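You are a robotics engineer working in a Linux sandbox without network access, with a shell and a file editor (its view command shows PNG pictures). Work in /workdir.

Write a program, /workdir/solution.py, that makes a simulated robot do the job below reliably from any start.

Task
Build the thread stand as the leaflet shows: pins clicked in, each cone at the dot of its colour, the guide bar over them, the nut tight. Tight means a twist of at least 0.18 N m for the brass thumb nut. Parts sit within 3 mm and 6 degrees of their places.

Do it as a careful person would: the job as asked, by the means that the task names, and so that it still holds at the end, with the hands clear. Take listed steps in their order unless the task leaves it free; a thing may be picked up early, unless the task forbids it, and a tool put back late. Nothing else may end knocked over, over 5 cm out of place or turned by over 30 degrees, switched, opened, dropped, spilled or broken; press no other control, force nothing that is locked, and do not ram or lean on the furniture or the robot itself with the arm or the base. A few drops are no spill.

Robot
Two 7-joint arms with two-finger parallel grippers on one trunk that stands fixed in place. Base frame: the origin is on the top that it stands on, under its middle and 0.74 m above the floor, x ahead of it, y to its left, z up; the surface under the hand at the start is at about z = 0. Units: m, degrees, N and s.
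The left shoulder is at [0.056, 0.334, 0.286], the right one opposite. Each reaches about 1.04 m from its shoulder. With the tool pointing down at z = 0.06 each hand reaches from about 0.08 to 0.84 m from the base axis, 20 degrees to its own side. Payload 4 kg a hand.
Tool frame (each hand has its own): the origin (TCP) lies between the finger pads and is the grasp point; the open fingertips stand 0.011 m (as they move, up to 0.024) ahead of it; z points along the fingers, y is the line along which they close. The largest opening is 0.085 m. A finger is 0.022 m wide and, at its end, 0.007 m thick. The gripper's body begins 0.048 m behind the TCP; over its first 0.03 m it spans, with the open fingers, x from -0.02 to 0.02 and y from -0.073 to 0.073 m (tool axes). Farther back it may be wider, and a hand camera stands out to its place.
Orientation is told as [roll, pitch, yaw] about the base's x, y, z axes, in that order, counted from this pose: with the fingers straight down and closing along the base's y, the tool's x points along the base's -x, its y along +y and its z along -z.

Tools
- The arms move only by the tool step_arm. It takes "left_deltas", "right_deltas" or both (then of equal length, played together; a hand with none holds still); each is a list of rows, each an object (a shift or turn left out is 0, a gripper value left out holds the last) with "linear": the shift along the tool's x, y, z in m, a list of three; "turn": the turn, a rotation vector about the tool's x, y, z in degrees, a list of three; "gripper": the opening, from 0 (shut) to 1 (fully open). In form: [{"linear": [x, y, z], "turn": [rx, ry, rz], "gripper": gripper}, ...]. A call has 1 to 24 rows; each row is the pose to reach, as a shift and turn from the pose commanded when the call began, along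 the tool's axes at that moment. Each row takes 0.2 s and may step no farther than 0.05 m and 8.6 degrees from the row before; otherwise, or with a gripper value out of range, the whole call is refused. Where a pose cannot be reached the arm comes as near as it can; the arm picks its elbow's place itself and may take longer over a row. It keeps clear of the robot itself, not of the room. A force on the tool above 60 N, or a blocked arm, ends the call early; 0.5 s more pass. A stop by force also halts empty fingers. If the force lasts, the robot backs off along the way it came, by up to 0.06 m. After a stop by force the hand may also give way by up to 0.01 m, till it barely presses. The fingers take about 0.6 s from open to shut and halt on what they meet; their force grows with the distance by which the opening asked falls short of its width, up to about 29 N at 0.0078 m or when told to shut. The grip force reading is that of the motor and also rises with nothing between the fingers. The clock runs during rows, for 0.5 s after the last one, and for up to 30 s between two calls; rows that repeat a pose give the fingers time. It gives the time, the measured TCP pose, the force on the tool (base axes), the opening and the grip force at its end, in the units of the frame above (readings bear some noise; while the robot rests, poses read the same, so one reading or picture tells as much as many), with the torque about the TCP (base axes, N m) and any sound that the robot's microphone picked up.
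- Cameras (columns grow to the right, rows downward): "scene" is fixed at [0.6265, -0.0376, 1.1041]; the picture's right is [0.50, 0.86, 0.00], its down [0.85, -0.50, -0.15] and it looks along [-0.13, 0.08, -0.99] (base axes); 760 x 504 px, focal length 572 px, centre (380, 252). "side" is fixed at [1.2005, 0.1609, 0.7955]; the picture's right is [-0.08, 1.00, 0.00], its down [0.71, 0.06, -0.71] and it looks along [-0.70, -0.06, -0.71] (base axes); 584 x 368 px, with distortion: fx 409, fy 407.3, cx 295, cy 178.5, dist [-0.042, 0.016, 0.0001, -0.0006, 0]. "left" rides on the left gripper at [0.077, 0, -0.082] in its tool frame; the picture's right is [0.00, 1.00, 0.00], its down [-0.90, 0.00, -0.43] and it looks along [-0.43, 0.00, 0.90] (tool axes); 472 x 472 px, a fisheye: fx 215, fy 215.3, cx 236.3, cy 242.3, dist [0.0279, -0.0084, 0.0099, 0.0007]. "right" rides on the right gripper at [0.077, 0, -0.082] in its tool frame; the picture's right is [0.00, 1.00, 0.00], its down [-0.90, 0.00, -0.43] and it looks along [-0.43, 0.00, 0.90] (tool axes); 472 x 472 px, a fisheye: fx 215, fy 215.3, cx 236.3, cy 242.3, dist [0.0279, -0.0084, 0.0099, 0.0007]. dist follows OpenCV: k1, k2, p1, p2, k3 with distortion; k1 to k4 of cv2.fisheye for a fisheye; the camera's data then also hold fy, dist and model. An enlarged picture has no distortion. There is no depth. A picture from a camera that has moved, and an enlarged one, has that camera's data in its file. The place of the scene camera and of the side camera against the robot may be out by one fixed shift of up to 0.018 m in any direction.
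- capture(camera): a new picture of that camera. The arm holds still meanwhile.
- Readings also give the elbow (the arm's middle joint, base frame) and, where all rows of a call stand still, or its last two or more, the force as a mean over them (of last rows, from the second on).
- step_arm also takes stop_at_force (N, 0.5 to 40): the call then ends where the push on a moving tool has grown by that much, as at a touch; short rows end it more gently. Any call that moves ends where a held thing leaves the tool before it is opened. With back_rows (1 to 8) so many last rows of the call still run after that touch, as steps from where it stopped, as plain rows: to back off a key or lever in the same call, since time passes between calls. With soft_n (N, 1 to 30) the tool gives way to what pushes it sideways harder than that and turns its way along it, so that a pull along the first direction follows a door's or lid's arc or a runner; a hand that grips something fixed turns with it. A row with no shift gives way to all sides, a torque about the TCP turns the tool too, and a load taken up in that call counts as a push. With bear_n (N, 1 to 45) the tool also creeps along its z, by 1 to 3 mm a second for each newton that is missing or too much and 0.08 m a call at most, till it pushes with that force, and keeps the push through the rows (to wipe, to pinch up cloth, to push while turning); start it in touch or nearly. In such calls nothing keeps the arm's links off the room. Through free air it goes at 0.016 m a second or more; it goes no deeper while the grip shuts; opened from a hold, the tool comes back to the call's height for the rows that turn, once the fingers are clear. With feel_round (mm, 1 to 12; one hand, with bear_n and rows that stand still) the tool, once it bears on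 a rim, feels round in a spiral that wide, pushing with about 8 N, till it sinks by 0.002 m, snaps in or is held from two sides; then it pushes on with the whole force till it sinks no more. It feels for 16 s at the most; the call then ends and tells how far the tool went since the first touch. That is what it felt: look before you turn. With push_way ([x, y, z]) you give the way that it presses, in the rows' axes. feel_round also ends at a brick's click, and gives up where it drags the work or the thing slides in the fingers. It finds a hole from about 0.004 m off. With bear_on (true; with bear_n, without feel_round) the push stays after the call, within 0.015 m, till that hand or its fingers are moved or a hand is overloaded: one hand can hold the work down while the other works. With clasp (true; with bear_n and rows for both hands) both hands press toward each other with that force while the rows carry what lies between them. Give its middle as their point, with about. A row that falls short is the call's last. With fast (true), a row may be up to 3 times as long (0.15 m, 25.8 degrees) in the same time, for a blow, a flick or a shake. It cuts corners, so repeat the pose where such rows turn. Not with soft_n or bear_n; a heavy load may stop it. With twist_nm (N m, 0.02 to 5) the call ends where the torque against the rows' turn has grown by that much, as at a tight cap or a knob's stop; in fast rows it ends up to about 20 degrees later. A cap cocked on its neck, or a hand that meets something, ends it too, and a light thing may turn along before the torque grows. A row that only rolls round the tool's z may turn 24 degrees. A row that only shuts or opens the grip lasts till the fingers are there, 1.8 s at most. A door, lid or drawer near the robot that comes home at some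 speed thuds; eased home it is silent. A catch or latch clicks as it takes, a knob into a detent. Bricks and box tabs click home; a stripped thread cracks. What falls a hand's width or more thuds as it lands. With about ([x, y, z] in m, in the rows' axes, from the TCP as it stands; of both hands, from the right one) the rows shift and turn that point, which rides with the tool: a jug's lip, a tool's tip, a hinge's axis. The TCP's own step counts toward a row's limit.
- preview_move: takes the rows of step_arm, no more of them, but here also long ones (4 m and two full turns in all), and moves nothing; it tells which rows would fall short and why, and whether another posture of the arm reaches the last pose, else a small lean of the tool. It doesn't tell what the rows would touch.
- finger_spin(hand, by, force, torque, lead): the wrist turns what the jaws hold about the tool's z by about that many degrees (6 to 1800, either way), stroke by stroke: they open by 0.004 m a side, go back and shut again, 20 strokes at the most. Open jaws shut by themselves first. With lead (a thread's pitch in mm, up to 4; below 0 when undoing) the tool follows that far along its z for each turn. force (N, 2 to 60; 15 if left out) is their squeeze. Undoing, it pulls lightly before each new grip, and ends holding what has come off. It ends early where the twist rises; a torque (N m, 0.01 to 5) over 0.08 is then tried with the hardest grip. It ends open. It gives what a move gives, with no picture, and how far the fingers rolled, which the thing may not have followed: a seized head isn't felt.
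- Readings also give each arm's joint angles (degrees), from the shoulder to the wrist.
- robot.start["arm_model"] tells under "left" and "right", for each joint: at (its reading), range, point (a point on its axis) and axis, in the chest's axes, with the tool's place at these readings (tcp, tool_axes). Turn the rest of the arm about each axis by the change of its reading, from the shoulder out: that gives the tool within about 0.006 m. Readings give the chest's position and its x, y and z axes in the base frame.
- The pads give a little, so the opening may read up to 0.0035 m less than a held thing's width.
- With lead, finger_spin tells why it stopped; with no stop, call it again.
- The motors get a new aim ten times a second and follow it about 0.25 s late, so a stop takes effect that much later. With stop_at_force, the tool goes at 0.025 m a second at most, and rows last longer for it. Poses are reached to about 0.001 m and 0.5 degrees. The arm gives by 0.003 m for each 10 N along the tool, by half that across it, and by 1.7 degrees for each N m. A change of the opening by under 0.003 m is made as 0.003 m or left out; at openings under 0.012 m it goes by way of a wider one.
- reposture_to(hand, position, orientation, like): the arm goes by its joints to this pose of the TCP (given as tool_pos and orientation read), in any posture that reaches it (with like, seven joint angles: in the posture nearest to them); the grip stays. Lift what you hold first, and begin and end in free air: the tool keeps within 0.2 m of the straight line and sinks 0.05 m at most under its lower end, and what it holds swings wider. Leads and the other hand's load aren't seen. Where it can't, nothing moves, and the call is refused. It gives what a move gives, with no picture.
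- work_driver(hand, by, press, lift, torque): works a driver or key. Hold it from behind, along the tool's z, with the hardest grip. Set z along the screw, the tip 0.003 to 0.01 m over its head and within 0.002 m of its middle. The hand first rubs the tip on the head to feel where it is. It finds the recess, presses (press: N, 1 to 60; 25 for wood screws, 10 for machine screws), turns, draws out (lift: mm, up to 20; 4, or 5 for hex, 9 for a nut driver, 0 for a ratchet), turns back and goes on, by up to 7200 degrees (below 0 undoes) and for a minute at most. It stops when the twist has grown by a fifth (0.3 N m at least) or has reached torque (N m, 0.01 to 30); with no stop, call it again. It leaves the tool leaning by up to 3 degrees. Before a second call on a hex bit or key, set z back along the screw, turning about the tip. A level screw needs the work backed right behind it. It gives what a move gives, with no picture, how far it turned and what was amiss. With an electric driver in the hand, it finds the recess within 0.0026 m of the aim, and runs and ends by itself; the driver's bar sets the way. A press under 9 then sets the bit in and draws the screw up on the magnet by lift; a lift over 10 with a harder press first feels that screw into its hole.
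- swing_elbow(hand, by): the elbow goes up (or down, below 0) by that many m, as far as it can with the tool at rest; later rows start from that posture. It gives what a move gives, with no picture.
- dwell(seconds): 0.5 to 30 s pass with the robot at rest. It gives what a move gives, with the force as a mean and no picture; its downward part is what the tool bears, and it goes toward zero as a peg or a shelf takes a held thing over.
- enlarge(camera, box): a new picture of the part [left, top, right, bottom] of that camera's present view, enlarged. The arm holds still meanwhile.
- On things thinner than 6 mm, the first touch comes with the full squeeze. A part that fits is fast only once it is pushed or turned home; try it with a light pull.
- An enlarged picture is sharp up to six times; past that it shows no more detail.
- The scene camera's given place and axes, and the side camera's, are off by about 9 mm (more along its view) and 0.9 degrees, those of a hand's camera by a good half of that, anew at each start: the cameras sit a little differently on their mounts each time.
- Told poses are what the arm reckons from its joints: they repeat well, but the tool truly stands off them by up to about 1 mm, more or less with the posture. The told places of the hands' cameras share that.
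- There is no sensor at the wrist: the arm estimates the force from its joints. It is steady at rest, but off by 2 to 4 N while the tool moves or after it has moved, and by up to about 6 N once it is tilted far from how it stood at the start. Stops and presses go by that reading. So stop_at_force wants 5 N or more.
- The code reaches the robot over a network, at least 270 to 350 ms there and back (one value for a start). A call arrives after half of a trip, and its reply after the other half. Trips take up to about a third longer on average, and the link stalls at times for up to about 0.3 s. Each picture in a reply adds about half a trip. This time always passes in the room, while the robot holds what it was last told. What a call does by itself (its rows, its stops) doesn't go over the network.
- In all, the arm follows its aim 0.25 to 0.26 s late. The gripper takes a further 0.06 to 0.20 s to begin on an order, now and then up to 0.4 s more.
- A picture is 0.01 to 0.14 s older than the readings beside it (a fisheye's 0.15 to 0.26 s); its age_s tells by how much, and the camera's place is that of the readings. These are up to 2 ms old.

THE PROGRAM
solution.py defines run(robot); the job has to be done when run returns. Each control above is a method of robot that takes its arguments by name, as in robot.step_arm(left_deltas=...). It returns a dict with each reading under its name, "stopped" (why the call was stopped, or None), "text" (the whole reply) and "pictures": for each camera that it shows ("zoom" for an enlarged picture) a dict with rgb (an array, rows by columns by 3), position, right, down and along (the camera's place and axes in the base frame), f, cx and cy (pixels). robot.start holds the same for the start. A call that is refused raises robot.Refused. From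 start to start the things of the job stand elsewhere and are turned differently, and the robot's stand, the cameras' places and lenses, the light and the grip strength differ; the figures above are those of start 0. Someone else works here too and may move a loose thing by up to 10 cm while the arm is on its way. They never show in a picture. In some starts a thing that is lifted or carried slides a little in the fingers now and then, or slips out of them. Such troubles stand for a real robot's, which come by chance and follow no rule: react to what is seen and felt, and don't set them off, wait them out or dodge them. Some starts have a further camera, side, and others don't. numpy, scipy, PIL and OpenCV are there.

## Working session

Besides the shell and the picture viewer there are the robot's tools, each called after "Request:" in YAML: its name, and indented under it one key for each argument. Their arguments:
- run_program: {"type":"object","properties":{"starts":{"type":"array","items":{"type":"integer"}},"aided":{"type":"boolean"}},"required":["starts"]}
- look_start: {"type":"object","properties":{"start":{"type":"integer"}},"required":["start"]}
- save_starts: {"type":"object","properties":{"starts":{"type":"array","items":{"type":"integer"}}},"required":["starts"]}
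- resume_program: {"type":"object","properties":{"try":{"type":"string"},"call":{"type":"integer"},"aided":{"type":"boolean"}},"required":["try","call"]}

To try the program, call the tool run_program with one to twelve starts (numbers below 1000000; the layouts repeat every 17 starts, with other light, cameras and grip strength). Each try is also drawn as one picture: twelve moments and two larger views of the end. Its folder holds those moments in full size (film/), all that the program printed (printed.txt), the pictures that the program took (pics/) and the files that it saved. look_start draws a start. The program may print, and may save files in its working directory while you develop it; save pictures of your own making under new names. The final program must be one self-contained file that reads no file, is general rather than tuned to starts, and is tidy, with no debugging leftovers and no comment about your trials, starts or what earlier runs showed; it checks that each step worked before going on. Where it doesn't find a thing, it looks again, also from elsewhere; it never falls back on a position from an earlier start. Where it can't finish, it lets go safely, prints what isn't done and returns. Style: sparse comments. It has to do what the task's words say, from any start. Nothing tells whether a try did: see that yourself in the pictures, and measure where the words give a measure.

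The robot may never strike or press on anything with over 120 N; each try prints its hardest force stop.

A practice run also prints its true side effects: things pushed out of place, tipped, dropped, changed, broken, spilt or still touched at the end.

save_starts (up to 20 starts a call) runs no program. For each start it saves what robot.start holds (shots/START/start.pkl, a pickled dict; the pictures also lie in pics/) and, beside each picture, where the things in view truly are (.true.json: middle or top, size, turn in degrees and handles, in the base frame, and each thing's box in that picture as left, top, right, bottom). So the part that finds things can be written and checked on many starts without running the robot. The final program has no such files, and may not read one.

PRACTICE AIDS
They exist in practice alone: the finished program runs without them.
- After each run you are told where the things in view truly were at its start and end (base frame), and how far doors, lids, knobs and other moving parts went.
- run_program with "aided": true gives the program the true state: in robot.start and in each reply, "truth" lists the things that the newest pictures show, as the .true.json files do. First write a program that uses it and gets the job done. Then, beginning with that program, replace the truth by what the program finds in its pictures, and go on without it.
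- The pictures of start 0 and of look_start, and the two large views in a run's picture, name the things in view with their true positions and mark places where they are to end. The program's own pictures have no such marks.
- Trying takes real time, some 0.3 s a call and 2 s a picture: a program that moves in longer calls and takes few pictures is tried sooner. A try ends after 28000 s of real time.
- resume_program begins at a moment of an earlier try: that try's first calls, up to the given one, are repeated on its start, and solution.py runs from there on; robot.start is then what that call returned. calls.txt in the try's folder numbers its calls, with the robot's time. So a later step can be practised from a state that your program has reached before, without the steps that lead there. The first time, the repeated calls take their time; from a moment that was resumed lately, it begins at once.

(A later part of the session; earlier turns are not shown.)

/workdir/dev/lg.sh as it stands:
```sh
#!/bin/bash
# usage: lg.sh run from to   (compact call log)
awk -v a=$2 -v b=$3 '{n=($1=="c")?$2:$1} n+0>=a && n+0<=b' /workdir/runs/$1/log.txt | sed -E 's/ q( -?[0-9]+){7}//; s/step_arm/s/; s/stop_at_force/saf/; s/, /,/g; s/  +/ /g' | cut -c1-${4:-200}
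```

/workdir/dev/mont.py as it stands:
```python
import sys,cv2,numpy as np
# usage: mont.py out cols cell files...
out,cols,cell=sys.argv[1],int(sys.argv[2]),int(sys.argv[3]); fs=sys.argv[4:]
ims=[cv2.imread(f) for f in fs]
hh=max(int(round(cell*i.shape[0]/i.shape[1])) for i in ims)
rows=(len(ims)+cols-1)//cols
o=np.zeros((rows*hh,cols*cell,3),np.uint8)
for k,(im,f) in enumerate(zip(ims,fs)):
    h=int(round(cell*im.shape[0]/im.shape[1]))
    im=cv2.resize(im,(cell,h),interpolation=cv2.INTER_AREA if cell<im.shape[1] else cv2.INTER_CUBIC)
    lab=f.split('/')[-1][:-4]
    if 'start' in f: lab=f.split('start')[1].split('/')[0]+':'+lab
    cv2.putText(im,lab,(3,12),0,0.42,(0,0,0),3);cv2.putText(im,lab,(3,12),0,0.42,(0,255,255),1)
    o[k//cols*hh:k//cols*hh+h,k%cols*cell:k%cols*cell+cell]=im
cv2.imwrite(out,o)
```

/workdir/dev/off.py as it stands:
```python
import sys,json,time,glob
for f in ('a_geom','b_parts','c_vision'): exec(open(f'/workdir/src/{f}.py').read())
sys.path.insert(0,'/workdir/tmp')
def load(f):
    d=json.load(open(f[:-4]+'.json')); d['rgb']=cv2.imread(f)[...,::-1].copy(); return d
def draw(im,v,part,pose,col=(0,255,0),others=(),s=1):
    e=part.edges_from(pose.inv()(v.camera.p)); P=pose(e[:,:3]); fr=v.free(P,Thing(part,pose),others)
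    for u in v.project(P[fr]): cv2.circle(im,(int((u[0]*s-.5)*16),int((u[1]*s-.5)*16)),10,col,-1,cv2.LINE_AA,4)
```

Request:
run_program:
  starts: [33,34,35,36,37,38,39,40,41,42,43,44]

```text
start 33: the program ran to its end; ended at 845 s after 326 calls; force stops 0; side effects: none; picture: runs/032_start33/film.png
truly, at the start (base frame, m): thread stand base middle [0.519, 0.063, 0.024], turned 132.0 degrees; cone holder middle [0.748, 0.2, 0.025], turned -109.0 degrees; red thread cone middle [0.597, 0.427, 0.053], turned -180.0 degrees; cone holder middle [0.786, 0.361, 0.025], turned -128.0 degrees; yellow thread cone middle [0.554, 0.34, 0.053], turned -49.0 degrees; cone holder middle [0.428, 0.317, 0.025], turned -174.0 degrees; blue thread cone middle [0.612, 0.244, 0.053], turned -138.0 degrees; square mast middle [0.377, -0.101, 0.127], turned 32.0 degrees; thread guide bar middle [0.237, 0.053, 0.019], turned 38.0 degrees; spool pin middle [0.252, -0.178, 0.051], turned 32.0 degrees; spool pin middle [0.292, -0.154, 0.051], turned 32.0 degrees; spool pin middle [0.332, -0.129, 0.051], turned 32.0 degrees; brass thumb nut middle [0.489, -0.063, 0.008], turned 98.0 degrees; black thread cone middle [0.647, 0.315, 0.053], turned 45.0 degrees; pin block middle [0.316, -0.139, 0.013], turned 32.0 degrees; thread stand leaflet middle [0.387, 0.535, 0.133], turned 53.0 degrees
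truly, at the end (base frame, m): thread stand base middle [0.519, 0.063, 0.024], turned 132.0 degrees; cone holder middle [0.482, 0.134, 0.045], turned -177.0 degrees; red thread cone middle [0.584, 0.018, 0.078], turned 132.0 degrees; cone holder middle [0.534, 0.076, 0.045], turned -36.0 degrees; yellow thread cone middle [0.533, 0.077, 0.078], turned 142.0 degrees; cone holder middle [0.585, 0.018, 0.045], turned -85.0 degrees; blue thread cone middle [0.482, 0.134, 0.078], turned -46.0 degrees; square mast middle [0.485, 0.032, 0.143], turned -140.0 degrees; thread guide bar middle [0.508, 0.051, 0.25], turned 129.0 degrees; spool pin middle [0.586, 0.018, 0.051], turned -108.0 degrees; spool pin middle [0.534, 0.076, 0.051], turned -88.0 degrees; spool pin middle [0.482, 0.134, 0.051], turned 152.0 degrees; brass thumb nut middle [0.485, 0.032, 0.262], turned -48.0 degrees; thread stand leaflet middle [0.387, 0.535, 0.133], turned 53.0 degrees

start 34: the program ran to its end; ended at 843 s after 323 calls; force stops 0; side effects: none; picture: runs/032_start34/film.png
truly, at the start (base frame, m): thread stand base middle [0.371, 0.191, 0.024], turned 160.0 degrees; cone holder middle [0.467, -0.033, 0.025], turned -41.0 degrees; red thread cone middle [0.694, 0.425, 0.053], turned 64.0 degrees; cone holder middle [0.687, 0.234, 0.025], turned 174.0 degrees; yellow thread cone middle [0.424, 0.378, 0.053], turned 50.0 degrees; cone holder middle [0.791, 0.291, 0.025], turned 64.0 degrees; blue thread cone middle [0.536, 0.278, 0.053], turned 39.0 degrees; square mast middle [0.363, -0.12, 0.127], turned 40.0 degrees; thread guide bar middle [0.224, -0.007, 0.019], turned 55.0 degrees; spool pin middle [0.25, -0.215, 0.051], turned 40.0 degrees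; spool pin middle [0.286, -0.185, 0.051], turned 40.0 degrees; spool pin middle [0.322, -0.154, 0.051], turned 40.0 degrees; brass thumb nut middle [0.414, -0.073, 0.008], turned -39.0 degrees; black thread cone middle [0.612, 0.35, 0.053], turned 45.0 degrees; pin block middle [0.308, -0.167, 0.013], turned 40.0 degrees; wooden rest middle [0.23, -0.012, 0.007], turned 55.0 degrees
truly, at the end (base frame, m): thread stand base middle [0.371, 0.191, 0.024], turned 160.0 degrees; cone holder middle [0.378, 0.208, 0.045], turned -121.0 degrees; red thread cone middle [0.452, 0.183, 0.078], turned 84.0 degrees; cone holder middle [0.451, 0.182, 0.045], turned 75.0 degrees; yellow thread cone middle [0.378, 0.209, 0.078], turned 50.0 degrees; cone holder middle [0.305, 0.235, 0.045], turned -176.0 degrees; blue thread cone middle [0.305, 0.234, 0.078], turned -161.0 degrees; square mast middle [0.356, 0.147, 0.143], turned -111.0 degrees; thread guide bar middle [0.367, 0.175, 0.25], turned 157.0 degrees; spool pin middle [0.451, 0.182, 0.051], turned 100.0 degrees; spool pin middle [0.378, 0.209, 0.051], turned 100.0 degrees; spool pin middle [0.304, 0.235, 0.051], turned 140.0 degrees; brass thumb nut middle [0.356, 0.148, 0.262], turned -176.0 degrees; thread stand leaflet middle [0.345, 0.538, 0.133], turned 42.0 degrees

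start 35: the program ran to its end; ended at 862 s after 345 calls; force stops 0; side effects: none; picture: runs/032_start35/film.png
truly, at the start (base frame, m): thread stand base middle [0.389, 0.134, 0.024], turned 84.0 degrees; cone holder middle [0.463, 0.331, 0.025], turned 140.0 degrees; red thread cone middle [0.74, 0.349, 0.053], turned 170.0 degrees; cone holder middle [0.637, 0.154, 0.025], turned -40.0 degrees; yellow thread cone middle [0.518, 0.406, 0.053], turned 102.0 degrees; cone holder middle [0.766, 0.234, 0.025], turned -13.0 degrees; blue thread cone middle [0.552, 0.233, 0.053], turned 32.0 degrees; square mast middle [0.377, -0.115, 0.127], turned 49.0 degrees; thread guide bar middle [0.228, -0.069, 0.019], turned 63.0 degrees; spool pin middle [0.281, -0.226, 0.051], turned 49.0 degrees; spool pin middle [0.311, -0.191, 0.051], turned 49.0 degrees; spool pin middle [0.342, -0.155, 0.051], turned 49.0 degrees; brass thumb nut middle [0.45, -0.043, 0.008], turned 149.0 degrees; pin block middle [0.33, -0.169, 0.013], turned 49.0 degrees; black thread cone middle [0.647, 0.315, 0.053], turned 45.0 degrees; wooden rest middle [0.235, -0.073, 0.007], turned 63.0 degrees
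truly, at the end (base frame, m): thread stand base middle [0.389, 0.134, 0.024], turned 84.0 degrees; cone holder middle [0.4, 0.054, 0.045], turned 95.0 degrees; red thread cone middle [0.401, 0.055, 0.078], turned -26.0 degrees; cone holder middle [0.416, 0.21, 0.045], turned -35.0 degrees; yellow thread cone middle [0.409, 0.133, 0.078], turned -74.0 degrees; cone holder middle [0.408, 0.132, 0.045], turned -129.0 degrees; blue thread cone middle [0.416, 0.208, 0.078], turned 101.0 degrees; square mast middle [0.343, 0.139, 0.143], turned 174.0 degrees; thread guide bar middle [0.373, 0.136, 0.25], turned 84.0 degrees; spool pin middle [0.4, 0.054, 0.051], turned -176.0 degrees; spool pin middle [0.407, 0.132, 0.051], turned 109.0 degrees; spool pin middle [0.415, 0.21, 0.051], turned -138.0 degrees; brass thumb nut middle [0.344, 0.139, 0.262], turned -61.0 degrees; thread stand leaflet middle [0.391, 0.544, 0.133], turned 49.0 degrees

start 36: the program ran to its end; ended at 110 s after 32 calls; force stops 0; side effects: none; picture: runs/032_start36/film.png
truly, at the start (base frame, m): thread stand base middle [0.325, 0.105, 0.024], turned 54.0 degrees; cone holder middle [0.618, 0.068, 0.025], turned 175.0 degrees; red thread cone middle [0.747, 0.415, 0.053], turned -89.0 degrees; cone holder middle [0.841, 0.362, 0.025], turned 17.0 degrees; yellow thread cone middle [0.499, 0.266, 0.053], turned -73.0 degrees; cone holder middle [0.673, 0.221, 0.025], turned 99.0 degrees; blue thread cone middle [0.54, 0.011, 0.053], turned 141.0 degrees; square mast middle [0.418, -0.099, 0.127], turned 33.0 degrees; thread guide bar middle [0.129, -0.071, 0.019], turned 46.0 degrees; spool pin middle [0.295, -0.179, 0.051], turned 33.0 degrees; spool pin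 middle [0.334, -0.154, 0.051], turned 33.0 degrees; spool pin middle [0.374, -0.128, 0.051], turned 33.0 degrees; brass thumb nut middle [0.488, -0.041, 0.008], turned 140.0 degrees; black thread cone middle [0.612, 0.279, 0.053], turned 45.0 degrees; thread stand leaflet middle [0.364, 0.5, 0.133], turned 42.0 degrees; pin block middle [0.358, -0.139, 0.013], turned 33.0 degrees
truly, at the end (base frame, m): thread stand base middle [0.325, 0.105, 0.024], turned 54.0 degrees; cone holder middle [0.618, 0.068, 0.025], turned 175.0 degrees; red thread cone middle [0.747, 0.415, 0.053], turned -89.0 degrees; cone holder middle [0.841, 0.362, 0.025], turned 17.0 degrees; yellow thread cone middle [0.499, 0.266, 0.053], turned -73.0 degrees; cone holder middle [0.673, 0.221, 0.025], turned 99.0 degrees; blue thread cone middle [0.54, 0.011, 0.053], turned 141.0 degrees; square mast middle [0.418, -0.099, 0.127], turned 33.0 degrees; thread guide bar middle [0.129, -0.071, 0.019], turned 46.0 degrees; spool pin middle [0.295, -0.179, 0.051], turned 33.0 degrees; spool pin middle [0.334, -0.154, 0.051], turned 33.0 degrees; spool pin middle [0.374, -0.128, 0.051], turned 33.0 degrees; brass thumb nut middle [0.488, -0.041, 0.008], turned 140.0 degrees; thread stand leaflet middle [0.364, 0.5, 0.133], turned 42.0 degrees
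Not finished: not found: pin block.
Not done: all steps

start 37: the program ran to its end; ended at 844 s after 330 calls; force stops 0; side effects: none; picture: runs/032_start37/film.png
truly, at the start (base frame, m): thread stand base middle [0.402, 0.132, 0.024], turned -108.0 degrees; cone holder middle [0.558, 0.017, 0.025], turned 90.0 degrees; red thread cone middle [0.65, 0.493, 0.053], turned -15.0 degrees; cone holder middle [0.491, 0.476, 0.025], turned 52.0 degrees; yellow thread cone middle [0.419, 0.39, 0.053], turned -100.0 degrees; cone holder middle [0.759, 0.406, 0.025], turned 77.0 degrees; blue thread cone middle [0.539, 0.3, 0.053], turned 125.0 degrees; square mast middle [0.319, -0.063, 0.127], turned 61.0 degrees; thread guide bar middle [0.137, -0.038, 0.019], turned 54.0 degrees; spool pin middle [0.248, -0.192, 0.051], turned 61.0 degrees; spool pin middle [0.271, -0.151, 0.051], turned 61.0 degrees; spool pin middle [0.294, -0.11, 0.051], turned 61.0 degrees; brass thumb nut middle [0.439, -0.047, 0.008], turned -108.0 degrees; thread stand leaflet middle [0.292, 0.5, 0.133], turned 45.0 degrees; black thread cone middle [0.612, 0.35, 0.053], turned 45.0 degrees; pin block middle [0.284, -0.126, 0.013], turned 61.0 degrees
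truly, at the end (base frame, m): thread stand base middle [0.402, 0.132, 0.024], turned -108.0 degrees; cone holder middle [0.384, 0.138, 0.045], turned 0.0 degrees; red thread cone middle [0.407, 0.211, 0.078], turned -22.0 degrees; cone holder middle [0.408, 0.212, 0.045], turned 65.0 degrees; yellow thread cone middle [0.384, 0.137, 0.078], turned -168.0 degrees; cone holder middle [0.36, 0.063, 0.045], turned 169.0 degrees; blue thread cone middle [0.36, 0.064, 0.078], turned -23.0 degrees; square mast middle [0.445, 0.118, 0.143], turned -108.0 degrees; thread guide bar middle [0.417, 0.128, 0.25], turned -109.0 degrees; spool pin middle [0.407, 0.212, 0.051], turned 5.0 degrees; spool pin middle [0.384, 0.138, 0.051], turned 32.0 degrees; spool pin middle [0.36, 0.064, 0.051], turned -169.0 degrees; brass thumb nut middle [0.445, 0.118, 0.262], turned -117.0 degrees; thread stand leaflet middle [0.293, 0.5, 0.133], turned 46.0 degrees

start 38: the program ran to its end; ended at 961 s after 354 calls; force stops 0; side effects: none; picture: runs/032_start38/film.png
truly, at the start (base frame, m): thread stand base middle [0.342, 0.156, 0.024], turned 164.0 degrees; cone holder middle [0.683, 0.293, 0.025], turned 162.0 degrees; red thread cone middle [0.757, 0.418, 0.053], turned 63.0 degrees; cone holder middle [0.729, 0.215, 0.025], turned 37.0 degrees; yellow thread cone middle [0.496, 0.428, 0.053], turned -68.0 degrees; cone holder middle [0.609, 0.459, 0.025], turned 171.0 degrees; blue thread cone middle [0.578, 0.183, 0.053], turned -15.0 degrees; square mast middle [0.379, -0.077, 0.127], turned 48.0 degrees; thread guide bar middle [0.195, -0.04, 0.019], turned 32.0 degrees; spool pin middle [0.28, -0.186, 0.051], turned 48.0 degrees; spool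 pin middle [0.312, -0.151, 0.051], turned 48.0 degrees; spool pin middle [0.343, -0.116, 0.051], turned 48.0 degrees; brass thumb nut middle [0.556, 0.076, 0.008], turned 129.0 degrees; black thread cone middle [0.612, 0.35, 0.053], turned 45.0 degrees; thread stand leaflet middle [0.423, 0.589, 0.133], turned 49.0 degrees; pin block middle [0.33, -0.13, 0.013], turned 48.0 degrees
truly, at the end (base frame, m): thread stand base middle [0.342, 0.156, 0.024], turned 164.0 degrees; cone holder middle [0.273, 0.195, 0.045], turned 25.0 degrees; red thread cone middle [0.423, 0.152, 0.078], turned 167.0 degrees; cone holder middle [0.423, 0.152, 0.045], turned -140.0 degrees; yellow thread cone middle [0.347, 0.174, 0.078], turned 175.0 degrees; cone holder middle [0.348, 0.174, 0.045], turned -87.0 degrees; blue thread cone middle [0.273, 0.195, 0.078], turned 129.0 degrees; square mast middle [0.33, 0.112, 0.143], turned -107.0 degrees; thread guide bar middle [0.339, 0.14, 0.25], turned 162.0 degrees; spool pin middle [0.422, 0.152, 0.051], turned -116.0 degrees; spool pin middle [0.348, 0.174, 0.051], turned -156.0 degrees; spool pin middle [0.272, 0.195, 0.051], turned 144.0 degrees; brass thumb nut middle [0.33, 0.112, 0.262], turned -22.0 degrees; thread stand leaflet middle [0.423, 0.589, 0.133], turned 49.0 degrees

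start 39: the program ran to its end; ended at 832 s after 334 calls; force stops 0; side effects: none; picture: runs/032_start39/film.png
truly, at the start (base frame, m): thread stand base middle [0.352, 0.125, 0.024], turned 179.0 degrees; cone holder middle [0.641, 0.151, 0.025], turned -83.0 degrees; red thread cone middle [0.687, 0.362, 0.053], turned 43.0 degrees; cone holder middle [0.84, 0.355, 0.025], turned -76.0 degrees; yellow thread cone middle [0.503, 0.402, 0.053], turned -136.0 degrees; cone holder middle [0.582, 0.039, 0.025], turned -109.0 degrees; blue thread cone middle [0.495, 0.269, 0.053], turned 24.0 degrees; square mast middle [0.438, -0.101, 0.127], turned 41.0 degrees; thread guide bar middle [0.107, -0.056, 0.019], turned 47.0 degrees; spool pin middle [0.327, -0.197, 0.051], turned 41.0 degrees; spool pin middle [0.363, -0.166, 0.051], turned 41.0 degrees; spool pin middle [0.398, -0.135, 0.051], turned 41.0 degrees; brass thumb nut middle [0.469, -0.038, 0.008], turned -81.0 degrees; black thread cone middle [0.612, 0.279, 0.053], turned 45.0 degrees; pin block middle [0.384, -0.148, 0.013], turned 41.0 degrees; thread stand leaflet middle [0.308, 0.478, 0.133], turned 45.0 degrees
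truly, at the end (base frame, m): thread stand base middle [0.352, 0.125, 0.024], turned 179.0 degrees; cone holder middle [0.352, 0.143, 0.045], turned 36.0 degrees; red thread cone middle [0.43, 0.143, 0.078], turned 3.0 degrees; cone holder middle [0.275, 0.144, 0.045], turned 44.0 degrees; yellow thread cone middle [0.352, 0.143, 0.078], turned 3.0 degrees; cone holder middle [0.431, 0.143, 0.045], turned 131.0 degrees; blue thread cone middle [0.275, 0.144, 0.078], turned -177.0 degrees; square mast middle [0.352, 0.079, 0.143], turned -92.0 degrees; thread guide bar middle [0.353, 0.109, 0.25], turned 177.0 degrees; spool pin middle [0.431, 0.143, 0.051], turned 59.0 degrees; spool pin middle [0.353, 0.144, 0.051], turned 120.0 degrees; spool pin middle [0.275, 0.144, 0.051], turned 140.0 degrees; brass thumb nut middle [0.352, 0.079, 0.263], turned 164.0 degrees; thread stand leaflet middle [0.312, 0.477, 0.133], turned 46.0 degrees
Trouble with the cone holder: the cone holder is not between the fingers.

start 40: the program ran to its end; ended at 932 s after 385 calls; force stops 0; side effects: none; picture: runs/032_start40/film.png
truly, at the start (base frame, m): thread stand base middle [0.485, 0.149, 0.024], turned 129.0 degrees; cone holder middle [0.671, 0.247, 0.025], turned -25.0 degrees; red thread cone middle [0.777, 0.444, 0.053], turned 160.0 degrees; cone holder middle [0.618, 0.493, 0.025], turned 4.0 degrees; yellow thread cone middle [0.487, 0.403, 0.053], turned 73.0 degrees; cone holder middle [0.83, 0.332, 0.025], turned 12.0 degrees; blue thread cone middle [0.563, 0.267, 0.053], turned 61.0 degrees; square mast middle [0.356, -0.091, 0.127], turned 37.0 degrees; thread guide bar middle [0.259, 0.071, 0.019], turned 65.0 degrees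; spool pin middle [0.239, -0.18, 0.051], turned 37.0 degrees; spool pin middle [0.276, -0.151, 0.051], turned 37.0 degrees; spool pin middle [0.314, -0.123, 0.051], turned 37.0 degrees; brass thumb nut middle [0.442, -0.01, 0.008], turned -6.0 degrees; thread stand leaflet middle [0.356, 0.523, 0.133], turned 47.0 degrees; black thread cone middle [0.612, 0.35, 0.053], turned 45.0 degrees; pin block middle [0.299, -0.134, 0.013], turned 37.0 degrees
truly, at the end (base frame, m): thread stand base middle [0.485, 0.149, 0.024], turned 129.0 degrees; cone holder middle [0.548, 0.099, 0.045], turned 2.0 degrees; red thread cone middle [0.549, 0.1, 0.078], turned 70.0 degrees; cone holder middle [0.5, 0.16, 0.045], turned 102.0 degrees; yellow thread cone middle [0.5, 0.16, 0.078], turned -58.0 degrees; cone holder middle [0.451, 0.222, 0.045], turned 71.0 degrees; blue thread cone middle [0.451, 0.221, 0.078], turned 170.0 degrees; square mast middle [0.449, 0.12, 0.143], turned -141.0 degrees; thread guide bar middle [0.473, 0.138, 0.25], turned 128.0 degrees; spool pin middle [0.548, 0.1, 0.051], turned -131.0 degrees; spool pin middle [0.5, 0.161, 0.051], turned -91.0 degrees; spool pin middle [0.451, 0.221, 0.051], turned 35.0 degrees; brass thumb nut middle [0.449, 0.12, 0.262], turned -154.0 degrees; thread stand leaflet middle [0.356, 0.523, 0.133], turned 47.0 degrees
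Trouble with the cone holder: the cone holder can't be made out in the hand.
Trouble with the red cone: the red cone slipped out of the fingers.

start 41: the program ran to its end; ended at 814 s after 310 calls; force stops 0; side effects: none; picture: runs/032_start41/film.png
truly, at the start (base frame, m): thread stand base middle [0.343, 0.129, 0.024], turned 142.0 degrees; cone holder middle [0.574, 0.17, 0.025], turned 13.0 degrees; red thread cone middle [0.571, 0.475, 0.053], turned 113.0 degrees; cone holder middle [0.701, 0.476, 0.025], turned 37.0 degrees; yellow thread cone middle [0.523, 0.374, 0.053], turned 121.0 degrees; cone holder middle [0.798, 0.333, 0.025], turned -32.0 degrees; blue thread cone middle [0.453, 0.239, 0.053], turned 72.0 degrees; square mast middle [0.334, -0.076, 0.127], turned 43.0 degrees; thread guide bar middle [0.195, -0.011, 0.019], turned 30.0 degrees; spool pin middle [0.226, -0.175, 0.051], turned 43.0 degrees; spool pin middle [0.26, -0.143, 0.051], turned 43.0 degrees; spool pin middle [0.295, -0.111, 0.051], turned 43.0 degrees; brass thumb nut middle [0.487, 0.041, 0.008], turned 46.0 degrees; thread stand leaflet middle [0.304, 0.55, 0.133], turned 43.0 degrees; black thread cone middle [0.612, 0.35, 0.053], turned 45.0 degrees; pin block middle [0.281, -0.124, 0.013], turned 43.0 degrees
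truly, at the end (base frame, m): thread stand base middle [0.343, 0.129, 0.024], turned 142.0 degrees; cone holder middle [0.415, 0.095, 0.045], turned -19.0 degrees; red thread cone middle [0.415, 0.095, 0.078], turned 115.0 degrees; cone holder middle [0.354, 0.144, 0.045], turned 0.0 degrees; yellow thread cone middle [0.354, 0.145, 0.078], turned -77.0 degrees; cone holder middle [0.293, 0.191, 0.045], turned 53.0 degrees; blue thread cone middle [0.294, 0.192, 0.078], turned 134.0 degrees; square mast middle [0.314, 0.093, 0.143], turned -130.0 degrees; thread guide bar middle [0.333, 0.115, 0.25], turned 139.0 degrees; spool pin middle [0.416, 0.095, 0.051], turned 82.0 degrees; spool pin middle [0.354, 0.144, 0.051], turned -78.0 degrees; spool pin middle [0.293, 0.192, 0.052], turned -178.0 degrees; brass thumb nut middle [0.314, 0.093, 0.262], turned -133.0 degrees; thread stand leaflet middle [0.304, 0.55, 0.133], turned 43.0 degrees

start 42: the program ran to its end; ended at 860 s after 336 calls; force stops 0; side effects: none; picture: runs/032_start42/film.png
truly, at the start (base frame, m): thread stand base middle [0.363, 0.103, 0.024], turned -45.0 degrees; cone holder middle [0.692, 0.162, 0.025], turned 7.0 degrees; red thread cone middle [0.72, 0.298, 0.053], turned 18.0 degrees; cone holder middle [0.39, 0.272, 0.025], turned 31.0 degrees; yellow thread cone middle [0.481, 0.219, 0.053], turned -100.0 degrees; cone holder middle [0.565, 0.375, 0.025], turned 65.0 degrees; blue thread cone middle [0.583, 0.147, 0.053], turned -139.0 degrees; square mast middle [0.372, -0.085, 0.127], turned 53.0 degrees; thread guide bar middle [0.148, -0.013, 0.019], turned 37.0 degrees; spool pin middle [0.284, -0.203, 0.051], turned 53.0 degrees; spool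 pin middle [0.312, -0.165, 0.051], turned 53.0 degrees; spool pin middle [0.34, -0.128, 0.051], turned 53.0 degrees; brass thumb nut middle [0.517, -0.015, 0.008], turned 26.0 degrees; pin block middle [0.329, -0.143, 0.013], turned 53.0 degrees; black thread cone middle [0.612, 0.279, 0.053], turned 45.0 degrees; thread stand leaflet middle [0.368, 0.511, 0.133], turned 41.0 degrees
truly, at the end (base frame, m): thread stand base middle [0.363, 0.103, 0.024], turned -45.0 degrees; cone holder middle [0.35, 0.09, 0.045], turned -157.0 degrees; red thread cone middle [0.296, 0.144, 0.078], turned 113.0 degrees; cone holder middle [0.295, 0.145, 0.045], turned 0.0 degrees; yellow thread cone middle [0.35, 0.089, 0.078], turned -25.0 degrees; cone holder middle [0.404, 0.034, 0.045], turned -80.0 degrees; blue thread cone middle [0.405, 0.035, 0.078], turned 96.0 degrees; square mast middle [0.396, 0.135, 0.143], turned 43.0 degrees; thread guide bar middle [0.374, 0.114, 0.25], turned -47.0 degrees; spool pin middle [0.295, 0.145, 0.051], turned 114.0 degrees; spool pin middle [0.35, 0.09, 0.051], turned -166.0 degrees; spool pin middle [0.404, 0.034, 0.051], turned 93.0 degrees; brass thumb nut middle [0.396, 0.135, 0.262], turned 23.0 degrees; thread stand leaflet middle [0.368, 0.511, 0.133], turned 41.0 degrees

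start 43: the program ran to its end; ended at 807 s after 311 calls; force stops 0; side effects: none; picture: runs/032_start43/film.png
truly, at the start (base frame, m): thread stand base middle [0.398, 0.223, 0.024], turned -63.0 degrees; cone holder middle [0.545, 0.07, 0.025], turned -19.0 degrees; red thread cone middle [0.758, 0.435, 0.053], turned 50.0 degrees; cone holder middle [0.595, 0.156, 0.025], turned -8.0 degrees; yellow thread cone middle [0.585, 0.444, 0.053], turned 149.0 degrees; cone holder middle [0.781, 0.308, 0.025], turned -15.0 degrees; blue thread cone middle [0.555, 0.285, 0.053], turned -38.0 degrees; square mast middle [0.339, -0.048, 0.127], turned 37.0 degrees; thread guide bar middle [0.194, 0.079, 0.019], turned 53.0 degrees; spool pin middle [0.222, -0.136, 0.051], turned 37.0 degrees; spool pin middle [0.259, -0.108, 0.051], turned 37.0 degrees; spool pin middle [0.297, -0.08, 0.051], turned 37.0 degrees; brass thumb nut middle [0.51, -0.001, 0.008], turned -35.0 degrees; black thread cone middle [0.612, 0.35, 0.053], turned 45.0 degrees; thread stand leaflet middle [0.36, 0.58, 0.133], turned 39.0 degrees; pin block middle [0.282, -0.091, 0.013], turned 37.0 degrees
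truly, at the end (base frame, m): thread stand base middle [0.398, 0.223, 0.024], turned -63.0 degrees; cone holder middle [0.381, 0.214, 0.045], turned 18.0 degrees; red thread cone middle [0.345, 0.283, 0.078], turned -93.0 degrees; cone holder middle [0.345, 0.284, 0.045], turned -31.0 degrees; yellow thread cone middle [0.381, 0.214, 0.078], turned -174.0 degrees; cone holder middle [0.416, 0.146, 0.045], turned 53.0 degrees; blue thread cone middle [0.415, 0.146, 0.078], turned -160.0 degrees; square mast middle [0.438, 0.244, 0.143], turned 26.0 degrees; thread guide bar middle [0.41, 0.231, 0.25], turned -65.0 degrees; spool pin middle [0.346, 0.284, 0.052], turned 17.0 degrees; spool pin middle [0.381, 0.215, 0.051], turned 77.0 degrees; spool pin middle [0.416, 0.145, 0.051], turned -2.0 degrees; brass thumb nut middle [0.437, 0.243, 0.263], turned -36.0 degrees; thread stand leaflet middle [0.36, 0.58, 0.133], turned 39.0 degrees

start 44: the program ran to its end; ended at 214 s after 90 calls; force stops 0; side effects: none; picture: runs/032_start44/film.png
truly, at the start (base frame, m): thread stand base middle [0.374, 0.206, 0.024], turned 108.0 degrees; cone holder middle [0.687, 0.266, 0.025], turned -63.0 degrees; red thread cone middle [0.688, 0.479, 0.053], turned -152.0 degrees; cone holder middle [0.518, 0.05, 0.025], turned -36.0 degrees; yellow thread cone middle [0.529, 0.409, 0.053], turned -102.0 degrees; cone holder middle [0.789, 0.45, 0.025], turned -36.0 degrees; blue thread cone middle [0.602, 0.221, 0.053], turned 62.0 degrees; square mast middle [0.345, -0.056, 0.127], turned 63.0 degrees; thread guide bar middle [0.129, 0.11, 0.019], turned 58.0 degrees; spool pin middle [0.277, -0.187, 0.051], turned 63.0 degrees; spool pin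 middle [0.299, -0.145, 0.051], turned 63.0 degrees; spool pin middle [0.321, -0.103, 0.051], turned 63.0 degrees; brass thumb nut middle [0.444, 0.014, 0.008], turned 25.0 degrees; black thread cone middle [0.612, 0.35, 0.053], turned 45.0 degrees; thread stand leaflet middle [0.339, 0.557, 0.133], turned 42.0 degrees; pin block middle [0.312, -0.12, 0.013], turned 63.0 degrees
truly, at the end (base frame, m): thread stand base middle [0.374, 0.206, 0.024], turned 108.0 degrees; cone holder middle [0.687, 0.266, 0.025], turned -63.0 degrees; red thread cone middle [0.688, 0.479, 0.053], turned -152.0 degrees; cone holder middle [0.518, 0.05, 0.025], turned -36.0 degrees; yellow thread cone middle [0.529, 0.409, 0.053], turned -102.0 degrees; cone holder middle [0.789, 0.45, 0.025], turned -36.0 degrees; blue thread cone middle [0.602, 0.221, 0.053], turned 62.0 degrees; square mast middle [0.345, -0.056, 0.127], turned 63.0 degrees; thread guide bar middle [0.129, 0.11, 0.019], turned 58.0 degrees; spool pin middle [0.417, 0.138, 0.051], turned -132.0 degrees; spool pin middle [0.42, 0.089, 0.005], turned 108.0 degrees; spool pin middle [0.321, -0.103, 0.051], turned 63.0 degrees; brass thumb nut middle [0.444, 0.013, 0.008], turned 24.0 degrees; thread stand leaflet middle [0.339, 0.557, 0.133], turned 42.0 degrees
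Trouble with the pin: the pin slipped out of the fingers.
Trouble with the pin: the pin is out of reach.
Trouble with the pin: the pin is out of reach.
Trouble with the pin: the pin is out of reach.
Trouble with the pin: the pin is out of reach.
Trouble with the pin: the pin is out of reach.
Trouble with the pin: the pin is out of reach.
Trouble with the pin: the pin is out of reach.
Not finished: the pin could not be fitted.
Not done: pin, pin, cone holder, cone holder, cone holder, red cone, yellow cone, blue cone, mast, guide bar, nut
```

```bash
cd /workdir && grep -v '^  c' runs/032_start36/log.txt | grep -i 'block\|!!' | cut -c1-160 | head -40; ls runs/032_start36/ | grep -i pin; dev/lg.sh 032_start44 66 84 190
```

```text
4 20s     spot pin block [ 358.21 -151.94    0.  ] tilt 0 dz -6.4 sup 0.86 seen 0.79 
4 20s     spot pin block [ 365.35 -147.34    0.  ] tilt 0 dz -4.9 sup 0.68 seen 0.82 
5 20s     spot pin block  nothing
6 20s     spot pin block  nothing
7 20s     spot pin block  nothing
8 20s     spot pin block [ 358.55 -153.57    0.  ] tilt 0 dz -0.1 sup 0.65 seen 0.68 
9 20s     spot pin block  nothing
10 20s     spot pin block  nothing
13 65s     spot pin block  nothing
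15 69s     spot pin block  nothing
17 74s     spot pin block  nothing
19 78s     spot pin block  nothing
21 84s     spot pin block  nothing
23 88s     spot pin block [ 352.24 -139.85    0.  ] tilt 0 dz 0.9 sup 0.7 seen 0.66 
23 88s     spot pin block [ 355.64 -136.27    0.  ] tilt 0 dz 2.1 sup 0.65 seen 0.68 
27 95s     spot pin block  nothing
29 100s     spot pin block [ 360.32 -136.52    0.  ] tilt 0 dz 10.6 sup 0.85 seen 0.71 
29 100s     spot pin block [ 354.05 -140.62    0.  ] tilt 0 dz 10.2 sup 0.75 seen 0.73 
29 100s     spot pin block [ 377.36 -125.32    0.  ] tilt 0 dz 9.9 sup 0.66 seen 0.7 
29 100s     spot pin block [ 386.47 -119.34    0.  ] tilt 0 dz 9.7 sup 0.65 seen 0.68 
29 100s !! TROUBLE in build not found: pin block
v023_spot_pin .jpg
v029_spot_pin .jpg
 c 66 s l 1 [0.4174,0.1369,0.1524] [-0.1,-0.6,-131.9] F [1.5,-1.7,-1.4] Tz -0.06 o 0.0324 0 
67 156s seen_in_seat best_of pin [ 0.06 -0.12 0.08] [0.19 0.16 0. ] sup 0.92 seen 0.73
67 156s == mount pin
67 156s plan left [63. 0. 0.] hold [0. 0. 0.] [ 0. 0. 68.] [ 300.23 -146.1 6. ]
 c 68 s l 24 [0.3189,-0.1005,0.3319] [-0.2,-0.2,89.7] F [1.0,-1.3,-1.0] Tz -0.13 o 0.0324 0 
 c 69 s l 10 [0.3002,-0.1456,0.1534] [-0.2,0.0,62.6] F [0.5,-1.7,0.2] Tz 0.05 o 0.0324 0 
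70 166s refind pin block [0.1 0.1 0. ] tilt 0 dz -0.8 sup 0.92 seen 0.62 
71 166s sight best_of pin [ 0.02 0.33 -0.24] [-0.12 -0.03 0. ] sup 0.86 seen 0.69
 c 72 s l 1 [0.2998,-0.1459,0.138] [-0.2,0.0,63.0] F [1.0,-1.1,1.0] Tz 0.06 o 0.0324 0 
 c 73 s l 13 {'saf': 10} [0.3006,-0.1456,0.0736] [-0.2,0.0,63.0] F [0.7,-1.4,-0.3] Tz 0.07 o 0.0324 0 
74 172s fetch fit pin [ 0.35 0.23 -0.13] [ 0.05 -0.02 -0. ] sup 0.81 seen 0.69
 c 75 s l 2 [0.3004,-0.1456,0.0739] [-0.2,0.0,63.0] F [0.5,-1.2,0.0] Tz 0.06 o 0.0101 40 
 c 76 s l 3 [0.3004,-0.1459,0.1043] [-0.3,0.1,63.1] F [-0.5,-1.7,-2.0] Tz -0.17 o 0.0101 40 
 c 77 s l 24 [0.3494,0.0425,0.3742] [0.1,0.0,163.7] F [-1.0,-2.2,-1.4] Tz 0.01 o 0.0 31 ['heard: thud','stopped in row 24 (left hand): the held thing left the tool']
77 182s !! TROUBLE in bring the pin slipped out of the fingers
77 182s -> recover pin
 c 78 s l 2 [0.3495,0.0423,0.374] [0.1,-0.1,163.7] F [-0.9,-2.3,-1.4] Tz 0.01 o 0.032 0 
 c 79 s l 4 [0.3495,0.0426,0.4541] [0.1,0.0,163.8] F [0.8,-0.4,-0.8] Tz -0.03 o 0.032 0 
79 185s -> seek pin 
 c 80 s l 14 [0.3509,0.0555,0.3851] [0.2,21.9,85.0] F [0.2,-1.0,-0.4] Tz -0.05 o 0.0853 0 
81 189s finds best_of pin [-0.1 -0.01 -0.01] [-1.55 -2.42 0. ] sup 0.15 seen 1.0
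81 189s finds best_of pin [0. 0. 0.] [0. 0. 0.] sup 0.0 seen 0.0
81 189s spot pin nothing
81 189s spot pin [461.76 102.23 5. ] tilt 90 dz 0.0 sup 0.93 seen 1.0 
81 189s at pin [461.76 102.23 5. ] -163 tilt 90
81 189s !! TROUBLE in plan the pin is out of reach
81 189s -> recover pin
 c 82 s l 2 [0.3505,0.0553,0.3851] [0.2,21.9,85.0] F [0.2,-1.2,-0.2] Tz -0.06 o 0.0853 0 
 c 83 s l 5 [0.35,0.0554,0.4649] [0.1,21.9,85.0] F [1.1,-0.3,-1.1] Tz -0.1 o 0.0853 0 
83 196s !! TROUBLE in plan the pin is out of reach
83 196s -> recover pin
 c 84 s l 2 [0.3501,0.0554,0.4649] [0.2,21.9,85.0] F [1.1,-0.3,-1.1] Tz -0.1 o 0.0853 0 
84 198s !! TROUBLE in plan the pin is out of reach
84 198s -> recover pin
```

```bash
cd /workdir && cat dev/st.py; ls runs/032_start36/pics | head -30; python3 dev/mont.py tmp/m.png 3 520 runs/032_start36/pics/*4_*.png "runs/032_start36/v029_spot_pin .jpg" runs/032_start44/v081_spot_pinL.jpg
```

```text
# offline: exec this, then job = state('026_start6', 42)
import os, sys, pickle
_cwd = os.getcwd(); os.makedirs('/workdir/tmp/wd', exist_ok=True); os.chdir('/workdir/tmp/wd')
import glob
for _f in sorted(glob.glob('/workdir/src/[a-z]_*.py')) + ['/workdir/dev/debug.py']: exec(open(_f).read())
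os.chdir(_cwd)
class _R:
    class Refused(Exception): pass
def state(run, call): return load_state(f'/workdir/runs/{run}/state{call:04d}.pkl', _R())
def plot(cell, extra=(), name='/workdir/tmp/plot.png'):
    im = np.full((900, 1000, 3), 255, np.uint8); P = lambda p: (int((0.6 - p[1]) * 900), int((0.95 - p[0]) * 900))
    g = np.array([[x, y, 0] for x in np.arange(0, 0.95, 0.005) for y in np.arange(-0.5, 0.6, 0.005)])
    for p in g[cell.beyond(g) < 0]: cv2.circle(im, P(p), 2, (225, 235, 225), -1)
    for t in cell.things:
        for p in t.points: cv2.circle(im, P(p), 1, (0, 0, 255) if t.pose.lying else (0, 0, 0), -1)
    for p in extra: cv2.circle(im, P(p), 2, (255, 0, 0), -1)
    cv2.imwrite(name, im)
import re
def load(f):
    d=json.load(open(f[:-4]+'.json')); d['rgb']=cv2.imread(f)[...,::-1].copy(); return d
_d=open('/workdir/dev/data.py').read(); exec(_d[_d.index('def run_views'):])
def states(run): return sorted(int(f[-8:-4]) for f in glob.glob(f'/workdir/runs/{run}/state*.pkl'))
def spied(part_name):
    pass
000_left.json
000_left.png
000_right.json
000_right.png
000_scene.json
000_scene.png
000_side.json
000_side.png
006_zoom.json
006_zoom.png
007_zoom.json
007_zoom.png
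009_zoom.json
009_zoom.png
011_zoom.json
011_zoom.png
012_zoom.json
012_zoom.png
014_zoom.json
014_zoom.png
015_zoom.json
015_zoom.png
020_zoom.json
020_zoom.png
023_zoom.json
023_zoom.png
025_zoom.json
025_zoom.png
028_zoom.json
028_zoom.png
```

View /workdir/tmp/m.png

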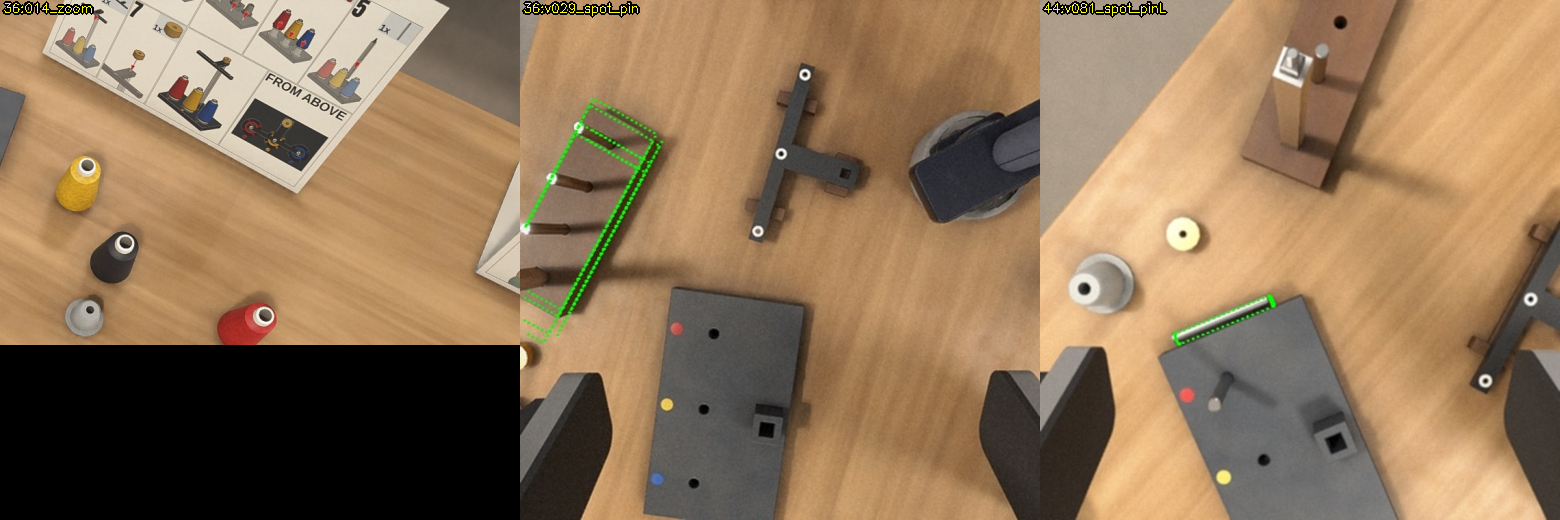

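```bash
cd /workdir && cat tmp/surv.py; sed -n '/def run_views/,$p' dev/data.py; python3 dev/mont.py tmp/m.png 3 600 runs/032_start36/pics/006_zoom.png runs/032_start36/pics/007_zoom.png runs/032_start36/pics/012_zoom.png $(ls runs/032_start36/pics/*zoom.png | tail -4 | head -3)
```

```text
import sys,json,glob,pickle
for f in ('a_geom','b_parts','c_vision','d_arm','e_cell'): exec(open(f'/workdir/src/{f}.py').read())
np.set_printoptions(precision=0, suppress=True, linewidth=200)
def load(f):
    d=json.load(open(f[:-4]+'.json')); d['rgb']=cv2.imread(f)[...,::-1].copy(); return d
for run in sys.argv[1:]:
    c=Cell.__new__(Cell); c.things=[];c.ground=[]
    pics=[load(f) for f in sorted(glob.glob(f'runs/{run}/pics/*_zoom.png'))[:8]]; pics=[p for p in pics if p['position'][2]>0.9]
    c.views=lambda: [(View(p),np.r_[t,0.03],0.36) for p,t in zip(pics,SCENE_TILES)]
    c.survey()
    print(run,len(pics),len(c.things),[(t.part.name,t.pose.p[:2]/MM,round(t.pose.yaw)) for t in c.things if t.part in (BAR,BLOCK,MAST)])
def run_views(run):
    """call number -> (picture file, correction)"""
    log=open(f'/workdir/runs/{run}/log.txt').read()
    cal=[(int(m[1]),np.r_[np.array(m[2].split(),float)*MM,np.radians(np.array(m[3].split(),float))]) for m in re.finditer(r'(\d+) \d+s +calibrated \[(.*?)\] \[(.*?)\]',log)]
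    nums=[int(re.findall(r'\d+',l)[0]) for l in open(f'/workdir/runs/{run}/calls.txt') if 'enlarge' in l]
    pics=sorted(glob.glob(f'/workdir/runs/{run}/pics/*_zoom.png'))
    moves=[(int(m[1]),m[2],Pose(eval(m[3]),Rotation.from_euler('xyz',eval(m[4]),degrees=True).as_matrix()@TOOL_DOWN),float(m[5])) for m in re.finditer(r'  c (\d+) \S+ (.) .*?(\[[-\d., e]+\]) (\[[-\d., e]+\]) F .*? o (\S+)',log)]
    out={}
    for n,p in zip(nums,pics):
        if json.load(open(p[:-4]+'.json'))['position'][2]>0.9: out[n]=(p,np.zeros(6),'scene',None,0); continue
        _,h,tool,o=[m for m in moves if m[0]<n][-1]
        out[n]=(p,cal[min(len(cal)-1,h=='r')][1],h,tool,o)
    return log,out
def truth(start):
    return json.load(open(f'/workdir/shots/{start}/pics/000_scene.true.json'))['things']
def mkview(entry):
    p,corr,c,tool,o=entry; balls=()
    if tool:
        balls=hand_balls(min(o,0.085)); balls=balls[balls[:,2]>-0.08]; balls[:,:3]=tool(balls[:,:3])
    v=View(load(p),corr,balls); v.tool=tool
    return v
```

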